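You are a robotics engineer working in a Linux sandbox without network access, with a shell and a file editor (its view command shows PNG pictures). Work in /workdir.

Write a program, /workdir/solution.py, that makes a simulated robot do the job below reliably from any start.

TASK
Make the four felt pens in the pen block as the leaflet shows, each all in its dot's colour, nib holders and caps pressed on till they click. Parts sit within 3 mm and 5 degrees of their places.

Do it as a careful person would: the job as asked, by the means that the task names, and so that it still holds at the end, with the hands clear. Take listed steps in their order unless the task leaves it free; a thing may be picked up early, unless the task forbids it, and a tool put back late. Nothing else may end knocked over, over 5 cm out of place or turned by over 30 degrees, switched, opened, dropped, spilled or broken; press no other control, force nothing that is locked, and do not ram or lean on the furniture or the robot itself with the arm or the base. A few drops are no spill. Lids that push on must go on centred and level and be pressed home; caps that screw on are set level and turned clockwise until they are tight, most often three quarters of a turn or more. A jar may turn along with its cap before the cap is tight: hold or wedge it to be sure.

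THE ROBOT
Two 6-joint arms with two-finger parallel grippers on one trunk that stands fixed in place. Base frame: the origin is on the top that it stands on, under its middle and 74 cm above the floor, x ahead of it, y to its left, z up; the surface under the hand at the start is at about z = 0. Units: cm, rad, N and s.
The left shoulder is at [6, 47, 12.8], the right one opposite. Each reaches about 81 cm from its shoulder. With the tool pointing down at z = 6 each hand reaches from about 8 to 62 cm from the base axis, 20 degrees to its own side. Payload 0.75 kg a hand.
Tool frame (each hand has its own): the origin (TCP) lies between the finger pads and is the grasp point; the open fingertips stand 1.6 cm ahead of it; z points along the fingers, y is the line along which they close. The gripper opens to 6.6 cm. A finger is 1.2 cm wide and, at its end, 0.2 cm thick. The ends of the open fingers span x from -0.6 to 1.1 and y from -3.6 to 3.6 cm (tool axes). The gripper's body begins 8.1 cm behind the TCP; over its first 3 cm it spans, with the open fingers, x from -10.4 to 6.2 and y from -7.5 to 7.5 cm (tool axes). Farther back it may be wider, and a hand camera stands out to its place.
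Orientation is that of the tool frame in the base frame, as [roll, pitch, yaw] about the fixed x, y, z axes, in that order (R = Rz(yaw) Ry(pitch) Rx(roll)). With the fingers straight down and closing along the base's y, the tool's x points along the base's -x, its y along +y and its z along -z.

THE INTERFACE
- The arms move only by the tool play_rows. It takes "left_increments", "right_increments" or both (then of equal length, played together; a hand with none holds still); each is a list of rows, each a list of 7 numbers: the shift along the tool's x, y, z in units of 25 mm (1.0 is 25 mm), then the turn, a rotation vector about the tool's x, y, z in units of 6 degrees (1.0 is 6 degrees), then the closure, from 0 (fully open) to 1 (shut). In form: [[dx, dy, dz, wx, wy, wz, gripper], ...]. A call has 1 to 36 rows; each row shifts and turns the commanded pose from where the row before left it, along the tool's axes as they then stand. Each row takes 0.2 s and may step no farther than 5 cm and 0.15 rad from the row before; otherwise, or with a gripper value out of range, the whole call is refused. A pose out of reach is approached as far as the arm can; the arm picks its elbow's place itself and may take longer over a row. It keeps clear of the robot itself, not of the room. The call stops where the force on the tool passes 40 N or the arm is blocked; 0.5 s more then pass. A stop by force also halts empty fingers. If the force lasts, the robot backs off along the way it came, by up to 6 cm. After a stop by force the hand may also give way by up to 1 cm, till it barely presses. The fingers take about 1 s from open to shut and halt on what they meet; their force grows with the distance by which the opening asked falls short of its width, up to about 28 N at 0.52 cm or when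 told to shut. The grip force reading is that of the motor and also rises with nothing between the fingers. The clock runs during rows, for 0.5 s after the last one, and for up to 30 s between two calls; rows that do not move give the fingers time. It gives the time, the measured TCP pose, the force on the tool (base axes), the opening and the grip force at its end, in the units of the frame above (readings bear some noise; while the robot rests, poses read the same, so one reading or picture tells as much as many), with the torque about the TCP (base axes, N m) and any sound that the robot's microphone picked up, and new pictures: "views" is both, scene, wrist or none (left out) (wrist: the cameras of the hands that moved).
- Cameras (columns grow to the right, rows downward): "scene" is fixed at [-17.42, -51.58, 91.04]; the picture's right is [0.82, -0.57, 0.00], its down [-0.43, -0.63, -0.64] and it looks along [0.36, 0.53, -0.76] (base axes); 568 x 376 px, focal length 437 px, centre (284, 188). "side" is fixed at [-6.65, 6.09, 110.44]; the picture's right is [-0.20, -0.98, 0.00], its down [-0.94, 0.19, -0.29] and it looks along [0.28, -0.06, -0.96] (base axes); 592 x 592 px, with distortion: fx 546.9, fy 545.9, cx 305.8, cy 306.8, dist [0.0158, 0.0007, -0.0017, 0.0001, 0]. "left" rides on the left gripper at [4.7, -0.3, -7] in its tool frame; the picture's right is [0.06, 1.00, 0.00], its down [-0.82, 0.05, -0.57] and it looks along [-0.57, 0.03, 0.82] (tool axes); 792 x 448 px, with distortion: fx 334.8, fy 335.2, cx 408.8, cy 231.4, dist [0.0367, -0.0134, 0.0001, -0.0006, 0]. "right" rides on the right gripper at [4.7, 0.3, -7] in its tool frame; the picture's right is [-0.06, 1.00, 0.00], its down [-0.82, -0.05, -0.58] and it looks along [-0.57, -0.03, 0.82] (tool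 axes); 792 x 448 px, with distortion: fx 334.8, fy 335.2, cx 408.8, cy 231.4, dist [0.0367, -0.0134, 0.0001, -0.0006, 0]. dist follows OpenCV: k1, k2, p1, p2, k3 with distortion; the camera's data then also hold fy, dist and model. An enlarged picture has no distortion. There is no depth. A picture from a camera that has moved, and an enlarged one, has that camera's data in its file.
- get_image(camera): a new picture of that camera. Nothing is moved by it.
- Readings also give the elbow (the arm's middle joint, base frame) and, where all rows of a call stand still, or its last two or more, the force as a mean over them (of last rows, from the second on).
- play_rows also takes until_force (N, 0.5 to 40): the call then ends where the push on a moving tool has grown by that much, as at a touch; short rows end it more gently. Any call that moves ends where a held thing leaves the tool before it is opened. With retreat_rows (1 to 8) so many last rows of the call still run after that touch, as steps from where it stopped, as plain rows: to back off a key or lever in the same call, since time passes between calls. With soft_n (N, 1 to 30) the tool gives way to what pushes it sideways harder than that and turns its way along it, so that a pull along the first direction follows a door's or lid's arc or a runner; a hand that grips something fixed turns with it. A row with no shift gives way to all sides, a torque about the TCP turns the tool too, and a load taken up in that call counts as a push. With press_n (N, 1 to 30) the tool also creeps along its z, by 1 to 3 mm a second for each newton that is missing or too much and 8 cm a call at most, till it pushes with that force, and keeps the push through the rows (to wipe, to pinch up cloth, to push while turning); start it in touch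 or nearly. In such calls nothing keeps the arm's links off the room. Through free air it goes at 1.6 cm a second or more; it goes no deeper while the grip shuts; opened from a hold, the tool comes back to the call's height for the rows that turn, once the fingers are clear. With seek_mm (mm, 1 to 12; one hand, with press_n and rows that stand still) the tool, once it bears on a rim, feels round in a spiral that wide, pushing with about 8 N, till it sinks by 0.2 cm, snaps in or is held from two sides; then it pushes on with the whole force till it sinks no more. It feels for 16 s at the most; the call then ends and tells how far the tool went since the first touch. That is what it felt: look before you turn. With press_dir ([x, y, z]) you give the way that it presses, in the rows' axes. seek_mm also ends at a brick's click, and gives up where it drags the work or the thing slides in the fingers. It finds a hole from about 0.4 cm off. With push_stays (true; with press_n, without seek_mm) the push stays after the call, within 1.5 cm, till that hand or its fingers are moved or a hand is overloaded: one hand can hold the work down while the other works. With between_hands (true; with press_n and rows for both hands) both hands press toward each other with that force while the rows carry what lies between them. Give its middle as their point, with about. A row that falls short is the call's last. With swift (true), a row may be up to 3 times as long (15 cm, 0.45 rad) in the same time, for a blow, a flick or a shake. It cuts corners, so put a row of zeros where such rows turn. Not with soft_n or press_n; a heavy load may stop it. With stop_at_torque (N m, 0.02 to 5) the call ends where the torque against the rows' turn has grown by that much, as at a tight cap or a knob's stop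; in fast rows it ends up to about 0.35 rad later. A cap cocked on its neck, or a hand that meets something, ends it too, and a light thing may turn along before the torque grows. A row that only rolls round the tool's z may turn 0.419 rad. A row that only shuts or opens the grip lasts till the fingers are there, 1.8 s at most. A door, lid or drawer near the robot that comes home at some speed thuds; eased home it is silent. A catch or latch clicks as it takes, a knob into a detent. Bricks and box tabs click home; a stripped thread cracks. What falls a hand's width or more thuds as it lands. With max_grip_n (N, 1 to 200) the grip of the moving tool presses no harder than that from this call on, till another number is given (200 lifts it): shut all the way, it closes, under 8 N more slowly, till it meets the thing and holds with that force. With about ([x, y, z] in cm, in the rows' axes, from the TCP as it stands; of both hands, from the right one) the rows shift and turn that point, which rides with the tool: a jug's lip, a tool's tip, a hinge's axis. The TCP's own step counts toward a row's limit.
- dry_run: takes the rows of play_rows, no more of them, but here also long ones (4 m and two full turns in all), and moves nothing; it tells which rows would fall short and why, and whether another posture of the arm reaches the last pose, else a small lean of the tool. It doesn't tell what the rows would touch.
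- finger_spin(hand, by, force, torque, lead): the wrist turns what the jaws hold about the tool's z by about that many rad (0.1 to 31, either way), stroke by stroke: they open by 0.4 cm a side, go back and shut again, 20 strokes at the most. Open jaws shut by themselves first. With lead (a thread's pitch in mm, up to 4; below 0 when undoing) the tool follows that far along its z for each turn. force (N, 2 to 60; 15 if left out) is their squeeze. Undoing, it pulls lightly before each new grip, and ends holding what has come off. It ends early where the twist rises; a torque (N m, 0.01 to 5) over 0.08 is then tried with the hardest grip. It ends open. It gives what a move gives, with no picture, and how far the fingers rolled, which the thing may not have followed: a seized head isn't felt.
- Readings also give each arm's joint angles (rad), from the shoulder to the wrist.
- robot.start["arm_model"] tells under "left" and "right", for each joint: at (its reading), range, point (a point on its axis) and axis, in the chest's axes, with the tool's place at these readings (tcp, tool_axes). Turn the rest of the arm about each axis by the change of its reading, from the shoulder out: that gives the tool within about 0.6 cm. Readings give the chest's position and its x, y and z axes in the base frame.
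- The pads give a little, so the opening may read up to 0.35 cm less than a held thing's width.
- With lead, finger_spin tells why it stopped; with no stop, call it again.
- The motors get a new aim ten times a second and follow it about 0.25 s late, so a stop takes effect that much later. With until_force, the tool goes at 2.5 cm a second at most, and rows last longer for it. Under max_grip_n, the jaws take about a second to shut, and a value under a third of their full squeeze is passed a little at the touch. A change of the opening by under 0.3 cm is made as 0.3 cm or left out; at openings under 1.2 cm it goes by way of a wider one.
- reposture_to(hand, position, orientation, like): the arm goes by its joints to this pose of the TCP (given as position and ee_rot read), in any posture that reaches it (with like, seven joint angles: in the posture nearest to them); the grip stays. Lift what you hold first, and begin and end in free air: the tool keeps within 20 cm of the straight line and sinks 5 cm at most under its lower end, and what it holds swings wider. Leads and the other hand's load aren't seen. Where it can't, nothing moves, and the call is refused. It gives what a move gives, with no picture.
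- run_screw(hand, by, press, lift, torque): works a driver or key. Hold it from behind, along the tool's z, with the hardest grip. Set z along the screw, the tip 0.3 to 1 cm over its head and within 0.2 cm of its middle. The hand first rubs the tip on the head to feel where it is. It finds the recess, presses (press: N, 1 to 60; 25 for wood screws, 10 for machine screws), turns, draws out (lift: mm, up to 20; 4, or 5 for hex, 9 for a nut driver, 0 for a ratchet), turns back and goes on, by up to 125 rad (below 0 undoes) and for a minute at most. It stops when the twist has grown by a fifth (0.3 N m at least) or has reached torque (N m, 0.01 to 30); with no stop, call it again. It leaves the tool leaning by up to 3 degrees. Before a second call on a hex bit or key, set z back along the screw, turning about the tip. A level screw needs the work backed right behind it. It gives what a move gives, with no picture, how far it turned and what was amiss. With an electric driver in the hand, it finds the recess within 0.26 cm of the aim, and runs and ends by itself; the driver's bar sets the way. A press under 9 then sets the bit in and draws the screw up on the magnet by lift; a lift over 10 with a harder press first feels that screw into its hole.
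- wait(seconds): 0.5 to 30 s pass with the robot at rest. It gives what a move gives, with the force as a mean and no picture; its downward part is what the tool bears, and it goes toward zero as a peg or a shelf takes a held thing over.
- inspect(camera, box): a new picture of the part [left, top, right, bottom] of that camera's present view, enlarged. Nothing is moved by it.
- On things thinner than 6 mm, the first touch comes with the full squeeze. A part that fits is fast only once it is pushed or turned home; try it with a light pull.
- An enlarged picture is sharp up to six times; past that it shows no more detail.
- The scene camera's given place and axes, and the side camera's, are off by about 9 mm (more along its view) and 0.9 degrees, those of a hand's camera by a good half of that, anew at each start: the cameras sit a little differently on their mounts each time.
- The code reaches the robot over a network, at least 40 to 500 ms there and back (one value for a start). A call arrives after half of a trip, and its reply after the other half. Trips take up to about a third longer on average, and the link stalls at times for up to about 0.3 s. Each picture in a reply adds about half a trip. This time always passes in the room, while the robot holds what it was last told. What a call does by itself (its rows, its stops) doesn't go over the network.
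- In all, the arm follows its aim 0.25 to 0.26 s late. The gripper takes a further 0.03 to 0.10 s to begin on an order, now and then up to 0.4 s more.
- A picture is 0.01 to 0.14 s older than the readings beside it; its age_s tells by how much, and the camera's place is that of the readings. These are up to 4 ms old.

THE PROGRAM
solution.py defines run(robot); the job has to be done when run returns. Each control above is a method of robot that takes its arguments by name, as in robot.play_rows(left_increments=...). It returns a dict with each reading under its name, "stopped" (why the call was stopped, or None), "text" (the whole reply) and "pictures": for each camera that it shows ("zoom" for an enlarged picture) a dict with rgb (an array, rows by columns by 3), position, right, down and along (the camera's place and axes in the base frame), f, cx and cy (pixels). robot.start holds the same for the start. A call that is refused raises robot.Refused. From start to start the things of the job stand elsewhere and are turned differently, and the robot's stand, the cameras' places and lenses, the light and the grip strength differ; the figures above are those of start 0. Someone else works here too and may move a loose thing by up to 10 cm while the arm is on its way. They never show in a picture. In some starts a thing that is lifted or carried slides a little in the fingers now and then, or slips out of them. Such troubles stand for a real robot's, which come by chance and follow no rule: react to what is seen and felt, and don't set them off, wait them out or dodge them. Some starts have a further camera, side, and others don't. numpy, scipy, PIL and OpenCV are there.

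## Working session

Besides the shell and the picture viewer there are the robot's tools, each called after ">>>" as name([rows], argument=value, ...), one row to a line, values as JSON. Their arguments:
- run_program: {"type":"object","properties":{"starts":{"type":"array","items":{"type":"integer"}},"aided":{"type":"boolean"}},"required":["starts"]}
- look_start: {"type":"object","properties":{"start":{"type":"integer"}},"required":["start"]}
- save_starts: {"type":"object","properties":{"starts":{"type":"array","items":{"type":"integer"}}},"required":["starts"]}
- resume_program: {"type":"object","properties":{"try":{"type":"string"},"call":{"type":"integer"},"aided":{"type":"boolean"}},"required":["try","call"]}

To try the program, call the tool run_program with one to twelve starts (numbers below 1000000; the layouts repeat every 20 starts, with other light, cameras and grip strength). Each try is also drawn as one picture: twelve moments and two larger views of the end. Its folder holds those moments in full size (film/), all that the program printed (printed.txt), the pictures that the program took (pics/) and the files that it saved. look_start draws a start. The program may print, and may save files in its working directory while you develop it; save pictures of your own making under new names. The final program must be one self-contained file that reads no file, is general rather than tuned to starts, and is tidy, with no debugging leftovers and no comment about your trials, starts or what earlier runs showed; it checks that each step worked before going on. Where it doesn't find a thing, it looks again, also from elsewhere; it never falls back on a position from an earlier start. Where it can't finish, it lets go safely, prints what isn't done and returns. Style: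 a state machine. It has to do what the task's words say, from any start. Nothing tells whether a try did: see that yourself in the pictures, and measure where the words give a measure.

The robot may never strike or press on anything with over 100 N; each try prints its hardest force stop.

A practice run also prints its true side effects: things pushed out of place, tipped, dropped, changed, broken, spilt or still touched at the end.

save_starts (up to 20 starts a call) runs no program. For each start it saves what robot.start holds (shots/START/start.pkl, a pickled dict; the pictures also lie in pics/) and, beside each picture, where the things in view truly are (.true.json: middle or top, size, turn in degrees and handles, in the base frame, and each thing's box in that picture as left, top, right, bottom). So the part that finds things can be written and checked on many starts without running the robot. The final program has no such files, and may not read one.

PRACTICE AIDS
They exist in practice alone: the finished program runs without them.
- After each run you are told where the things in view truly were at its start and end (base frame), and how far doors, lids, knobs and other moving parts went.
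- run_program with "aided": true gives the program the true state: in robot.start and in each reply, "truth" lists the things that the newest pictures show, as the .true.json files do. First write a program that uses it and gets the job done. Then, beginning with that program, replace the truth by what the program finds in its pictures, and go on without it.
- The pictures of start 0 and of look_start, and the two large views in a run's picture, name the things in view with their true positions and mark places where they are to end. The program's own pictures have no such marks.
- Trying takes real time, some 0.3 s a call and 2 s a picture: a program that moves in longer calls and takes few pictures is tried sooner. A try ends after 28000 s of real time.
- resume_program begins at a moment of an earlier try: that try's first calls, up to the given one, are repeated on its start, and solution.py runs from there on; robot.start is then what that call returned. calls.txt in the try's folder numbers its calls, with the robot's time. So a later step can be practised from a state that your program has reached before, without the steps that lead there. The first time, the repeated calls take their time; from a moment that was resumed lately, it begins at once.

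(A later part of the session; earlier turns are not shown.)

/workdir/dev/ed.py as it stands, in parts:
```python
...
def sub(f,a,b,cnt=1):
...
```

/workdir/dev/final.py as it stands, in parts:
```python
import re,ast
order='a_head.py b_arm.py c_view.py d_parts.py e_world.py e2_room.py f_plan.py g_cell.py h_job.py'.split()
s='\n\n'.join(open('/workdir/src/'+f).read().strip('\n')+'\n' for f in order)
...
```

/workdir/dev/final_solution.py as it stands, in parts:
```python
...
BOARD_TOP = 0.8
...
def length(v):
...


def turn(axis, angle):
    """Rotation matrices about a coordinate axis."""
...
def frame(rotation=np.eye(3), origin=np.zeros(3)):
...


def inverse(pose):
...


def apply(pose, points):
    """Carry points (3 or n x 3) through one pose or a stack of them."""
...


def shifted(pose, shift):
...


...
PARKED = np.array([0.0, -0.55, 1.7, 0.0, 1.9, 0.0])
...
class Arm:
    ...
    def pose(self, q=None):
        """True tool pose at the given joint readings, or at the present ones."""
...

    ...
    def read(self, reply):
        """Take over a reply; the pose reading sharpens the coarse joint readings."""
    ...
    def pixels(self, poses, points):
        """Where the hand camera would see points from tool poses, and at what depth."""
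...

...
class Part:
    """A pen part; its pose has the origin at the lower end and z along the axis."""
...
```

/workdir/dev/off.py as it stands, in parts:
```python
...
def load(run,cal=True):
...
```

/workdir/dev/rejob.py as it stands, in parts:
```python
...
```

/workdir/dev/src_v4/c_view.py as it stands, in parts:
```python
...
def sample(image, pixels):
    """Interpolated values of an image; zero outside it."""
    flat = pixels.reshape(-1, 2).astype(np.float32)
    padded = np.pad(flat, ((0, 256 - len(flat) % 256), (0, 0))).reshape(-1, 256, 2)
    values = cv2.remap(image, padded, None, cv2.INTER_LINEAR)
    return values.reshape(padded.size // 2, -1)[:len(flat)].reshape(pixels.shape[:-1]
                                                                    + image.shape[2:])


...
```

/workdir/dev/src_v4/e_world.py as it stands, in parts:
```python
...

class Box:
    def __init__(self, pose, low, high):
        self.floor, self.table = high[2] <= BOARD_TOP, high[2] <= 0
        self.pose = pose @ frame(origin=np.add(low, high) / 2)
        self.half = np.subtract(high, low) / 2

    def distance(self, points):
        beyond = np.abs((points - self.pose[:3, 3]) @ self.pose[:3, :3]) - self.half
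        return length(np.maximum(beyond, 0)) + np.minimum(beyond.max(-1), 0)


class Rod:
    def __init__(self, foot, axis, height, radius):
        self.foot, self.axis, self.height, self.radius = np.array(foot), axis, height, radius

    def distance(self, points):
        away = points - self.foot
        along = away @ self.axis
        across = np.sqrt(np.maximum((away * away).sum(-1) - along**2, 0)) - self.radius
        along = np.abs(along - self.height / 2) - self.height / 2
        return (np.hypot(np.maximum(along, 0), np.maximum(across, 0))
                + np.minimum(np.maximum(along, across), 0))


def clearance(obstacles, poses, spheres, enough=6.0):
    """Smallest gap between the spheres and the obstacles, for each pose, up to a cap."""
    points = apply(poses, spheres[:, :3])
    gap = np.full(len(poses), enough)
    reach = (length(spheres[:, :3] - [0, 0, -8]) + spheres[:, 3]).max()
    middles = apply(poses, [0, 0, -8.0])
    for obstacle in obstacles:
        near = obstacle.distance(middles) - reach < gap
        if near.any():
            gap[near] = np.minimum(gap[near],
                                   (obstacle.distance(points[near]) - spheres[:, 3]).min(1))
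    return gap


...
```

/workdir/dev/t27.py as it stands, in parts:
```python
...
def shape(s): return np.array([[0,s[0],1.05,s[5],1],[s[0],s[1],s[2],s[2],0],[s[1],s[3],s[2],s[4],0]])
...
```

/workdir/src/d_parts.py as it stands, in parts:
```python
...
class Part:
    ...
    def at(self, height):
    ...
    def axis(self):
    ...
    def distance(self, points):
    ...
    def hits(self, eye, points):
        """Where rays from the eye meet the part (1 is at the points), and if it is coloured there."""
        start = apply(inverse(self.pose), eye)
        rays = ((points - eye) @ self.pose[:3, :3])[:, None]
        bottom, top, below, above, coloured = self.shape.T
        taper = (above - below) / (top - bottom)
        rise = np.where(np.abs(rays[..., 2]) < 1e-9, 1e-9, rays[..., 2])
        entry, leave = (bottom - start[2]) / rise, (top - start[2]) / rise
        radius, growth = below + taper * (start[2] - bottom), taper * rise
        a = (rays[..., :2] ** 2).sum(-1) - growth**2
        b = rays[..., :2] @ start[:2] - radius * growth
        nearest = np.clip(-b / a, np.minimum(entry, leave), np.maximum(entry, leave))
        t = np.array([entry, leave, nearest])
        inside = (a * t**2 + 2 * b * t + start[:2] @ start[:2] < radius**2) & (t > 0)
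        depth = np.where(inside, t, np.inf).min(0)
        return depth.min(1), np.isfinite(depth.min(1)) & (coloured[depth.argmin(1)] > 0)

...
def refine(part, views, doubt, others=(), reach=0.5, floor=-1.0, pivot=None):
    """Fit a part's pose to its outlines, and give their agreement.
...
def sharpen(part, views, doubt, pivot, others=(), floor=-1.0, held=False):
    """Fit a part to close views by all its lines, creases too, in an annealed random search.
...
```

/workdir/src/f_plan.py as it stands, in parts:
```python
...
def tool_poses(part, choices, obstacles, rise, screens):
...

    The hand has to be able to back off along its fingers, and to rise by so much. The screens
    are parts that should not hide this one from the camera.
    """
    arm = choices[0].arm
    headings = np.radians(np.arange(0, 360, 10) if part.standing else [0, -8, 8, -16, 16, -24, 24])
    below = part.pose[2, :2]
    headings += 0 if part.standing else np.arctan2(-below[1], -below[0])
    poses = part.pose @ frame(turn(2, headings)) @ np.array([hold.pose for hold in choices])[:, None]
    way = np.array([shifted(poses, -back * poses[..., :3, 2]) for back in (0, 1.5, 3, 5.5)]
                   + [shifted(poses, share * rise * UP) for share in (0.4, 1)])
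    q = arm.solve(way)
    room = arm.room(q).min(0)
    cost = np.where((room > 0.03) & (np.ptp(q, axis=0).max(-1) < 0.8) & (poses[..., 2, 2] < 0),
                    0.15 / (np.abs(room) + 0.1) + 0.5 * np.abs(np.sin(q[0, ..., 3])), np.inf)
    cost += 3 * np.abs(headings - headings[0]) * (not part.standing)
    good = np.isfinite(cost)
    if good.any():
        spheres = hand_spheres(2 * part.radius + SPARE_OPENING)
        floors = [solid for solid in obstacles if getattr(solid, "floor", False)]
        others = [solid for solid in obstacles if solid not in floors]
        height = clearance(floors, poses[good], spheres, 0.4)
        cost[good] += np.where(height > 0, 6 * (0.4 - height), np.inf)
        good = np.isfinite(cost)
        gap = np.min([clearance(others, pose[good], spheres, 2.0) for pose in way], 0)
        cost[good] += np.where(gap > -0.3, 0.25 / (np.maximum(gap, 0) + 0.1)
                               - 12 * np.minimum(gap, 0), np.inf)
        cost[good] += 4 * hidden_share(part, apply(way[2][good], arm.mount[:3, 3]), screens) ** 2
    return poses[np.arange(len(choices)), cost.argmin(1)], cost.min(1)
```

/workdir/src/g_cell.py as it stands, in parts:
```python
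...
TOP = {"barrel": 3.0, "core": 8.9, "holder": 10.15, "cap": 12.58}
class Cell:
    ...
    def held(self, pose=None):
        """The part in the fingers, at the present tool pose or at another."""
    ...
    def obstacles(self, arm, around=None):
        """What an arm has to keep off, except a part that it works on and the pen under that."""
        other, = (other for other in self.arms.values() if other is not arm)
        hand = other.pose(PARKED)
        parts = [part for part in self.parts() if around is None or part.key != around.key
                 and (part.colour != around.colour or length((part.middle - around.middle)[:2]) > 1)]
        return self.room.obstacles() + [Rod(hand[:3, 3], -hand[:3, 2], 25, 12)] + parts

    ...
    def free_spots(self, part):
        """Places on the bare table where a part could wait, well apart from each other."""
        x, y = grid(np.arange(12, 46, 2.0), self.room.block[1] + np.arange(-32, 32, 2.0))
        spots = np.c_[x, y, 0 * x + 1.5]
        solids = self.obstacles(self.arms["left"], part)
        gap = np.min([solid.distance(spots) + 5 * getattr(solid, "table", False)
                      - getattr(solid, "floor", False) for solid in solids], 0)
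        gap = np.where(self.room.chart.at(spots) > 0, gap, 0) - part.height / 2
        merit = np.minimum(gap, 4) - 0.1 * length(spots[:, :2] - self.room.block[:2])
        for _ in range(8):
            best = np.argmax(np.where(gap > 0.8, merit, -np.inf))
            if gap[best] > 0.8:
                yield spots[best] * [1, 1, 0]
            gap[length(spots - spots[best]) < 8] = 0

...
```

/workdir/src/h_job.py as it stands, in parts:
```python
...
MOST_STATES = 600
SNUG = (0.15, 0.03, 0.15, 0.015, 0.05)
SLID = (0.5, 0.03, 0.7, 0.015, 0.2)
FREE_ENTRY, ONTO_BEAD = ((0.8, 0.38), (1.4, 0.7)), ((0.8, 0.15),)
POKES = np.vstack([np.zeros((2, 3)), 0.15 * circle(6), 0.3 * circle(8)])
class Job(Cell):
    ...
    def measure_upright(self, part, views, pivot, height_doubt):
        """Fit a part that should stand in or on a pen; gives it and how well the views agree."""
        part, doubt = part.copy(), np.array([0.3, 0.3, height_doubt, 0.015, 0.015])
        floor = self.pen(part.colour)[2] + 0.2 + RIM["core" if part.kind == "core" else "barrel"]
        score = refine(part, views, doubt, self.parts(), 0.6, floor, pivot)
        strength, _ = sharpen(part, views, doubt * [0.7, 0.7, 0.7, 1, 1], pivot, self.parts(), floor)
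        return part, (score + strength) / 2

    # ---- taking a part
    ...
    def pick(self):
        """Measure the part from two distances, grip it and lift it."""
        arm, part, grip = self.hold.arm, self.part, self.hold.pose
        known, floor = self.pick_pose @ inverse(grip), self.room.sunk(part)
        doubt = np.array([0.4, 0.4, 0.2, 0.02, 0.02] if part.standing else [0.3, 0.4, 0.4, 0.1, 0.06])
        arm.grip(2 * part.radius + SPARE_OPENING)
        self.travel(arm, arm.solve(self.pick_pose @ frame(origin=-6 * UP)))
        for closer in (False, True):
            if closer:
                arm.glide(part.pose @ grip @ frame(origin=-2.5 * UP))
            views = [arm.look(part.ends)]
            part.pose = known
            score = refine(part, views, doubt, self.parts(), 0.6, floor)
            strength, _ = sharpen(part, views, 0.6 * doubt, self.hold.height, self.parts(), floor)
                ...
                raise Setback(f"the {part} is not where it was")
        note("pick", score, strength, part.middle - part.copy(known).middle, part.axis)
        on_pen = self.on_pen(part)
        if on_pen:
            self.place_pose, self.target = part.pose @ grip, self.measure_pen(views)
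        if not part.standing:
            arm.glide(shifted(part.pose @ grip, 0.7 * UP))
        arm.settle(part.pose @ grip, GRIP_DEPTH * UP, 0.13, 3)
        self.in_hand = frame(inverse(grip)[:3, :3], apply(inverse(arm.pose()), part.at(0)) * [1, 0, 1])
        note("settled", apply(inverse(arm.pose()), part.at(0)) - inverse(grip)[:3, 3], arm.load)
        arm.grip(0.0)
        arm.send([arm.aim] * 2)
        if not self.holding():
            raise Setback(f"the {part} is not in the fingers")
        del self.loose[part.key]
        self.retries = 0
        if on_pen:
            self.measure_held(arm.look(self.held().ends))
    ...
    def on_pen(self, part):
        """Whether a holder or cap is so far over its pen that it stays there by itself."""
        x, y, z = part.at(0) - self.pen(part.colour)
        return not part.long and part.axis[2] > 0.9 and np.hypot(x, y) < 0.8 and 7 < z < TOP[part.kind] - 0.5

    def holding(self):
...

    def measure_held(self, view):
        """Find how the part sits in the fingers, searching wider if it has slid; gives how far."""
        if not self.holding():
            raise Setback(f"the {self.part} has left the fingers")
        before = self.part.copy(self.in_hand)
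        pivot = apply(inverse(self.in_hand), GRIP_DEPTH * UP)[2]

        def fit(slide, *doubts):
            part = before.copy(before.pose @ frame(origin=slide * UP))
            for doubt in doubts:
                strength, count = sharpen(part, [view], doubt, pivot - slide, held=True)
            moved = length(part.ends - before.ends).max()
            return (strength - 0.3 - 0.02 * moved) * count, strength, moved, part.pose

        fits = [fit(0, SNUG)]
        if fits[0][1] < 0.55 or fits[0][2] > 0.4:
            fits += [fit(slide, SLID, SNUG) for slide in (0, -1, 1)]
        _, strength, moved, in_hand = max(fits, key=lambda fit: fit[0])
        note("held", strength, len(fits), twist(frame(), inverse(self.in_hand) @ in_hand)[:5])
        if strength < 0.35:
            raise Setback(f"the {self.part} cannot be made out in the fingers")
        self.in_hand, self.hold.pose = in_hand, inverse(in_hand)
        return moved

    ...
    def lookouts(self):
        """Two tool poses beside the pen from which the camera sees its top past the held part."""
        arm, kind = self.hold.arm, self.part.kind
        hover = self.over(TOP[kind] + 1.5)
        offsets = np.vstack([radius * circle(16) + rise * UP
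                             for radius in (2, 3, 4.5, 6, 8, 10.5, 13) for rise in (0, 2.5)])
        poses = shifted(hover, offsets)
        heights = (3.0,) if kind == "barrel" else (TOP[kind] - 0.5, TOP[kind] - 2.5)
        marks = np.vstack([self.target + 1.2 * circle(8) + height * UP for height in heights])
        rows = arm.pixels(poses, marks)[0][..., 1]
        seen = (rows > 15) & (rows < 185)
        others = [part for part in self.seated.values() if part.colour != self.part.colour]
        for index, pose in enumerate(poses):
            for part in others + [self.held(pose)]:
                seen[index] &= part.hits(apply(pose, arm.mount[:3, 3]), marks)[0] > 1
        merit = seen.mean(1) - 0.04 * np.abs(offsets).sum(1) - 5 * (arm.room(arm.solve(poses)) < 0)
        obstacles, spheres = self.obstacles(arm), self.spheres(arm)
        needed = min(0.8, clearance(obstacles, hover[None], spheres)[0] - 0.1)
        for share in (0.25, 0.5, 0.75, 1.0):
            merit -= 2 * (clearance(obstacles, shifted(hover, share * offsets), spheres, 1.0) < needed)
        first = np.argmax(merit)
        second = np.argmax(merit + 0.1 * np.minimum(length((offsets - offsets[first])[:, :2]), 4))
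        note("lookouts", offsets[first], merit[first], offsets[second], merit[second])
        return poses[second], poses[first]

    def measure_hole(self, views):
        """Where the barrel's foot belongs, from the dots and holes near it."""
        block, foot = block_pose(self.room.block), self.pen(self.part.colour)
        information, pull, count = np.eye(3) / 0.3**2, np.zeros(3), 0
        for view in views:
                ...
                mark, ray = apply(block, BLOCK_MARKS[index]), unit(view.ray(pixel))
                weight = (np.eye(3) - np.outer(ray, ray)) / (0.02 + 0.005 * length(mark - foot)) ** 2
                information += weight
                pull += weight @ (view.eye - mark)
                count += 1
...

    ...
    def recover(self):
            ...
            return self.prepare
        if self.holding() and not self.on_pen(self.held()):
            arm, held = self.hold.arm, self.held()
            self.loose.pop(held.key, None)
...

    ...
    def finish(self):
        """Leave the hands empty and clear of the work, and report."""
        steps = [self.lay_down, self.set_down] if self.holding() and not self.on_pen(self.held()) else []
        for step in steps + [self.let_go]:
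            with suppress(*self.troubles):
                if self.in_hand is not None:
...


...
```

```bash
cd /workdir/dev; python3 - <<'EOF'
from ed import *
sub('d_parts.py','"""Where rays from the eye meet the part (1 is at the points), and if it is coloured there."""','"""Where rays from the eye meet the part (1 is at the points), and if they meet colour."""')
sub('f_plan.py','''    poses = part.pose @ frame(turn(2, headings)) @ np.array([hold.pose for hold in choices])[:, None]
''','''    grips = np.array([hold.pose for hold in choices])
    poses = part.pose @ frame(turn(2, headings)) @ grips[:, None]
''')
sub('g_cell.py','''        other, = (other for other in self.arms.values() if other is not arm)
        hand = other.pose(PARKED)
        parts = [part for part in self.parts() if around is None or part.key != around.key
                 and (part.colour != around.colour or length((part.middle - around.middle)[:2]) > 1)]
''','''        def worked_on(part):
            return around is not None and part.colour == around.colour and (
                part.kind == around.kind or length((part.middle - around.middle)[:2]) <= 1)

        other, = (other for other in self.arms.values() if other is not arm)
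        hand = other.pose(PARKED)
        parts = [part for part in self.parts() if not worked_on(part)]
''')
sub('h_job.py','''        score = refine(part, views, doubt, self.parts(), 0.6, floor, pivot)
        strength, _ = sharpen(part, views, doubt * [0.7, 0.7, 0.7, 1, 1], pivot, self.parts(), floor)
''','''        score = refine(part, views, doubt, self.parts(), 0.6, floor, pivot)
        doubt[:3] *= 0.7
        strength, _ = sharpen(part, views, doubt, pivot, self.parts(), floor)
''')
sub('h_job.py','''        doubt = np.array([0.4, 0.4, 0.2, 0.02, 0.02] if part.standing else [0.3, 0.4, 0.4, 0.1, 0.06])
''','''        doubt = STANDING_DOUBT if part.standing else LYING_DOUBT
''')
sub('h_job.py','''SNUG = (0.15''','''
# Expected errors of a part's pose (three shifts, two turns): on the table, and in the fingers.
STANDING_DOUBT = np.array([0.4, 0.4, 0.2, 0.02, 0.02])
LYING_DOUBT = np.array([0.3, 0.4, 0.4, 0.1, 0.06])
SNUG = (0.15''')
sub('h_job.py','''FREE_ENTRY, ONTO_BEAD =''','''
# Pushes past a rim (depth asked, depth that counts as in), and the sideways offsets to try them at.
FREE_ENTRY, ONTO_BEAD =''')
sub('h_job.py','''        self.in_hand = frame(inverse(grip)[:3, :3], apply(inverse(arm.pose()), part.at(0)) * [1, 0, 1])
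''','''        foot = apply(inverse(arm.pose()), part.at(0))
        self.in_hand = frame(inverse(grip)[:3, :3], foot * [1, 0, 1])
''')
sub('h_job.py','''        return not part.long and part.axis[2] > 0.9 and np.hypot(x, y) < 0.8 and 7 < z < TOP[part.kind] - 0.5
''','''        return (not part.long and part.axis[2] > 0.9 and np.hypot(x, y) < 0.8
                and 7 < z < TOP[part.kind] - 0.5)
''')
sub('h_job.py','''            merit -= 2 * (clearance(obstacles, shifted(hover, share * offsets), spheres, 1.0) < needed)
''','''            gaps = clearance(obstacles, shifted(hover, share * offsets), spheres, 1.0)
            merit -= 2 * (gaps < needed)
''')
sub('h_job.py','''                weight = (np.eye(3) - np.outer(ray, ray)) / (0.02 + 0.005 * length(mark - foot)) ** 2
''','''                noise = 0.02 + 0.005 * length(mark - foot)
                weight = (np.eye(3) - np.outer(ray, ray)) / noise**2
''')
sub('h_job.py','''        steps = [self.lay_down, self.set_down] if self.holding() and not self.on_pen(self.held()) else []
        for step in steps + [self.let_go]:
''','''        steps = [self.lay_down, self.set_down] if self.carrying() else []
        for step in steps + [self.let_go]:
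''')
sub('h_job.py','''        if self.holding() and not self.on_pen(self.held()):
            arm, held''','''        if self.carrying():
            arm, held''')
sub('h_job.py','''    def measure_held(self, view):''','''    def carrying(self):
        """Whether the fingers hold a part that would fall without them."""
        return self.holding() and not self.on_pen(self.held())

    def measure_held(self, view):''')
# flat solids without getattr
sub('e_world.py','''class Box:
    def __init__(self, pose, low, high):
        self.floor, self.table = high[2] <= BOARD_TOP, high[2] <= 0
''','''class Box:
    """A solid box; top is its height in its own frame."""

    def __init__(self, pose, low, high):
        self.top = high[2]
''')
sub('e_world.py','''class Rod:
''','''class Rod:
    """A solid cylinder."""

''')
sub('e_world.py','''def clearance(obstacles''','''def flat(solid, height=BOARD_TOP):
    """Whether a solid is the table, or a board no higher than given that lies on it."""
    return isinstance(solid, Box) and solid.top <= height


def clearance(obstacles''')
sub('f_plan.py','''        floors = [solid for solid in obstacles if getattr(solid, "floor", False)]
        others = [solid for solid in obstacles if solid not in floors]
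''','''        floors = [solid for solid in obstacles if flat(solid)]
        others = [solid for solid in obstacles if not flat(solid)]
''')
sub('g_cell.py','''        gap = np.min([solid.distance(spots) + 5 * getattr(solid, "table", False)
                      - getattr(solid, "floor", False) for solid in solids], 0)
''','''        gap = np.min([solid.distance(spots) + 5 * flat(solid, 0) - flat(solid)
                      for solid in solids], 0)
''')
sub('c_view.py','''    flat = pixels.reshape(-1, 2).astype(np.float32)
    padded = np.pad(flat, ((0, 256 - len(flat) % 256), (0, 0))).reshape(-1, 256, 2)
    values = cv2.remap(image, padded, None, cv2.INTER_LINEAR)
    return values.reshape(padded.size // 2, -1)[:len(flat)].reshape(pixels.shape[:-1]
                                                                    + image.shape[2:])
''','''    spots = pixels.reshape(-1, 2).astype(np.float32)
    padded = np.pad(spots, ((0, 256 - len(spots) % 256), (0, 0))).reshape(-1, 256, 2)
    values = cv2.remap(image, padded, None, cv2.INTER_LINEAR).reshape(padded.size // 2, -1)
    return values[:len(spots)].reshape(pixels.shape[:-1] + image.shape[2:])
''')
EOF
python3 final.py; ./b.sh; timeout 500 python3 feas.py 17 2; python3 t23.py 020_start52
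```

```text
unused []
2096 lines
2168 ../solution.py
17 [ 32.00 -11.00] l45_4 r35_2 l25_2 l15_1 r65^5 l65^5 l25_2 l15_2 r45^4 r15^1 r55^5 r55^8 r55^5 r55^7 r35^3 r78^4 20s
 2 [29.00  0.00] l15_2 l0_1 l0_1 l0_1 l25_2 l15_2 l0_1 l0_1 r15^1 r45^4 r45^4 r105_6* l45^3 r55^5 r15^1 r15^1 r65^4 27s
020_start52 missing [] wrong [] lowest right 0.71 highest wrong [('0.56', 'blue core'), ('0.53', 'yellow holder')] doubtful []
    err [('rh', 0.5, -0.2, 0.0), ('rc', 0.5, -0.2, 0.2), ('bc', 0.5, -0.3, 0.3), ('bh', 0.5, -0.2, -0.0)]
```

```bash
cd /workdir/dev; cat > t46.py <<'EOF'
from rejob import *
for run,i in (('020_start48',104),('020_start49',102),('020_start52',106)):
    L,arms,V=load('/workdir/runs/'+run)
    key=V.metas[i]['part']
    k=[n for n,m in enumerate(V.metas) if n>i and m['tag']=='pick' and m['part']==key][1]
    for n in (i,k): print(run,n,key,[(Part(*p).middle,Part(*p).axis) for p in V.metas[n]['parts'] if p[:2]==key])
EOF
python3 t46.py
```

```text
020_start48 104 ('cap', 'yellow') [(array([ 32.33, -23.67,   1.92]), array([ 1.00, -0.06, -0.00]))]
020_start48 117 ('cap', 'yellow') [(array([ 32.91, -20.47,   1.87]), array([ 0.41,  0.91, -0.01]))]
020_start49 102 ('cap', 'red') [(array([ 58.01, -40.41,   1.06]), array([ 0.07,  1.00, -0.00]))]
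020_start49 117 ('cap', 'red') [(array([ 61.45, -48.24,   1.27]), array([-0.11,  0.99, -0.01]))]
020_start52 106 ('cap', 'yellow') [(array([ 28.66, -47.89,   2.34]), array([-0.81,  0.59, -0.00]))]
020_start52 119 ('cap', 'yellow') [(array([ 26.93, -49.54,   2.11]), array([-0.96, -0.29, -0.02]))]
```

```bash
cd /workdir; cp dev/final_solution.py solution.py; python3 -W error -c "import ast;ast.parse(open('solution.py').read())"; grep -n "note(\|pickle\|open(\|truth" solution.py; md5sum solution.py
```

```text
31f787b99b2de3abed27dc1211f7ca2c  solution.py
Exception ignored in: <_io.FileIO name='solution.py' mode='rb' closefd=True>
Traceback (most recent call last):
  File "<string>", line 1, in <module>
ResourceWarning: unclosed file <_io.TextIOWrapper name='solution.py' mode='r' encoding='UTF-8'>
```

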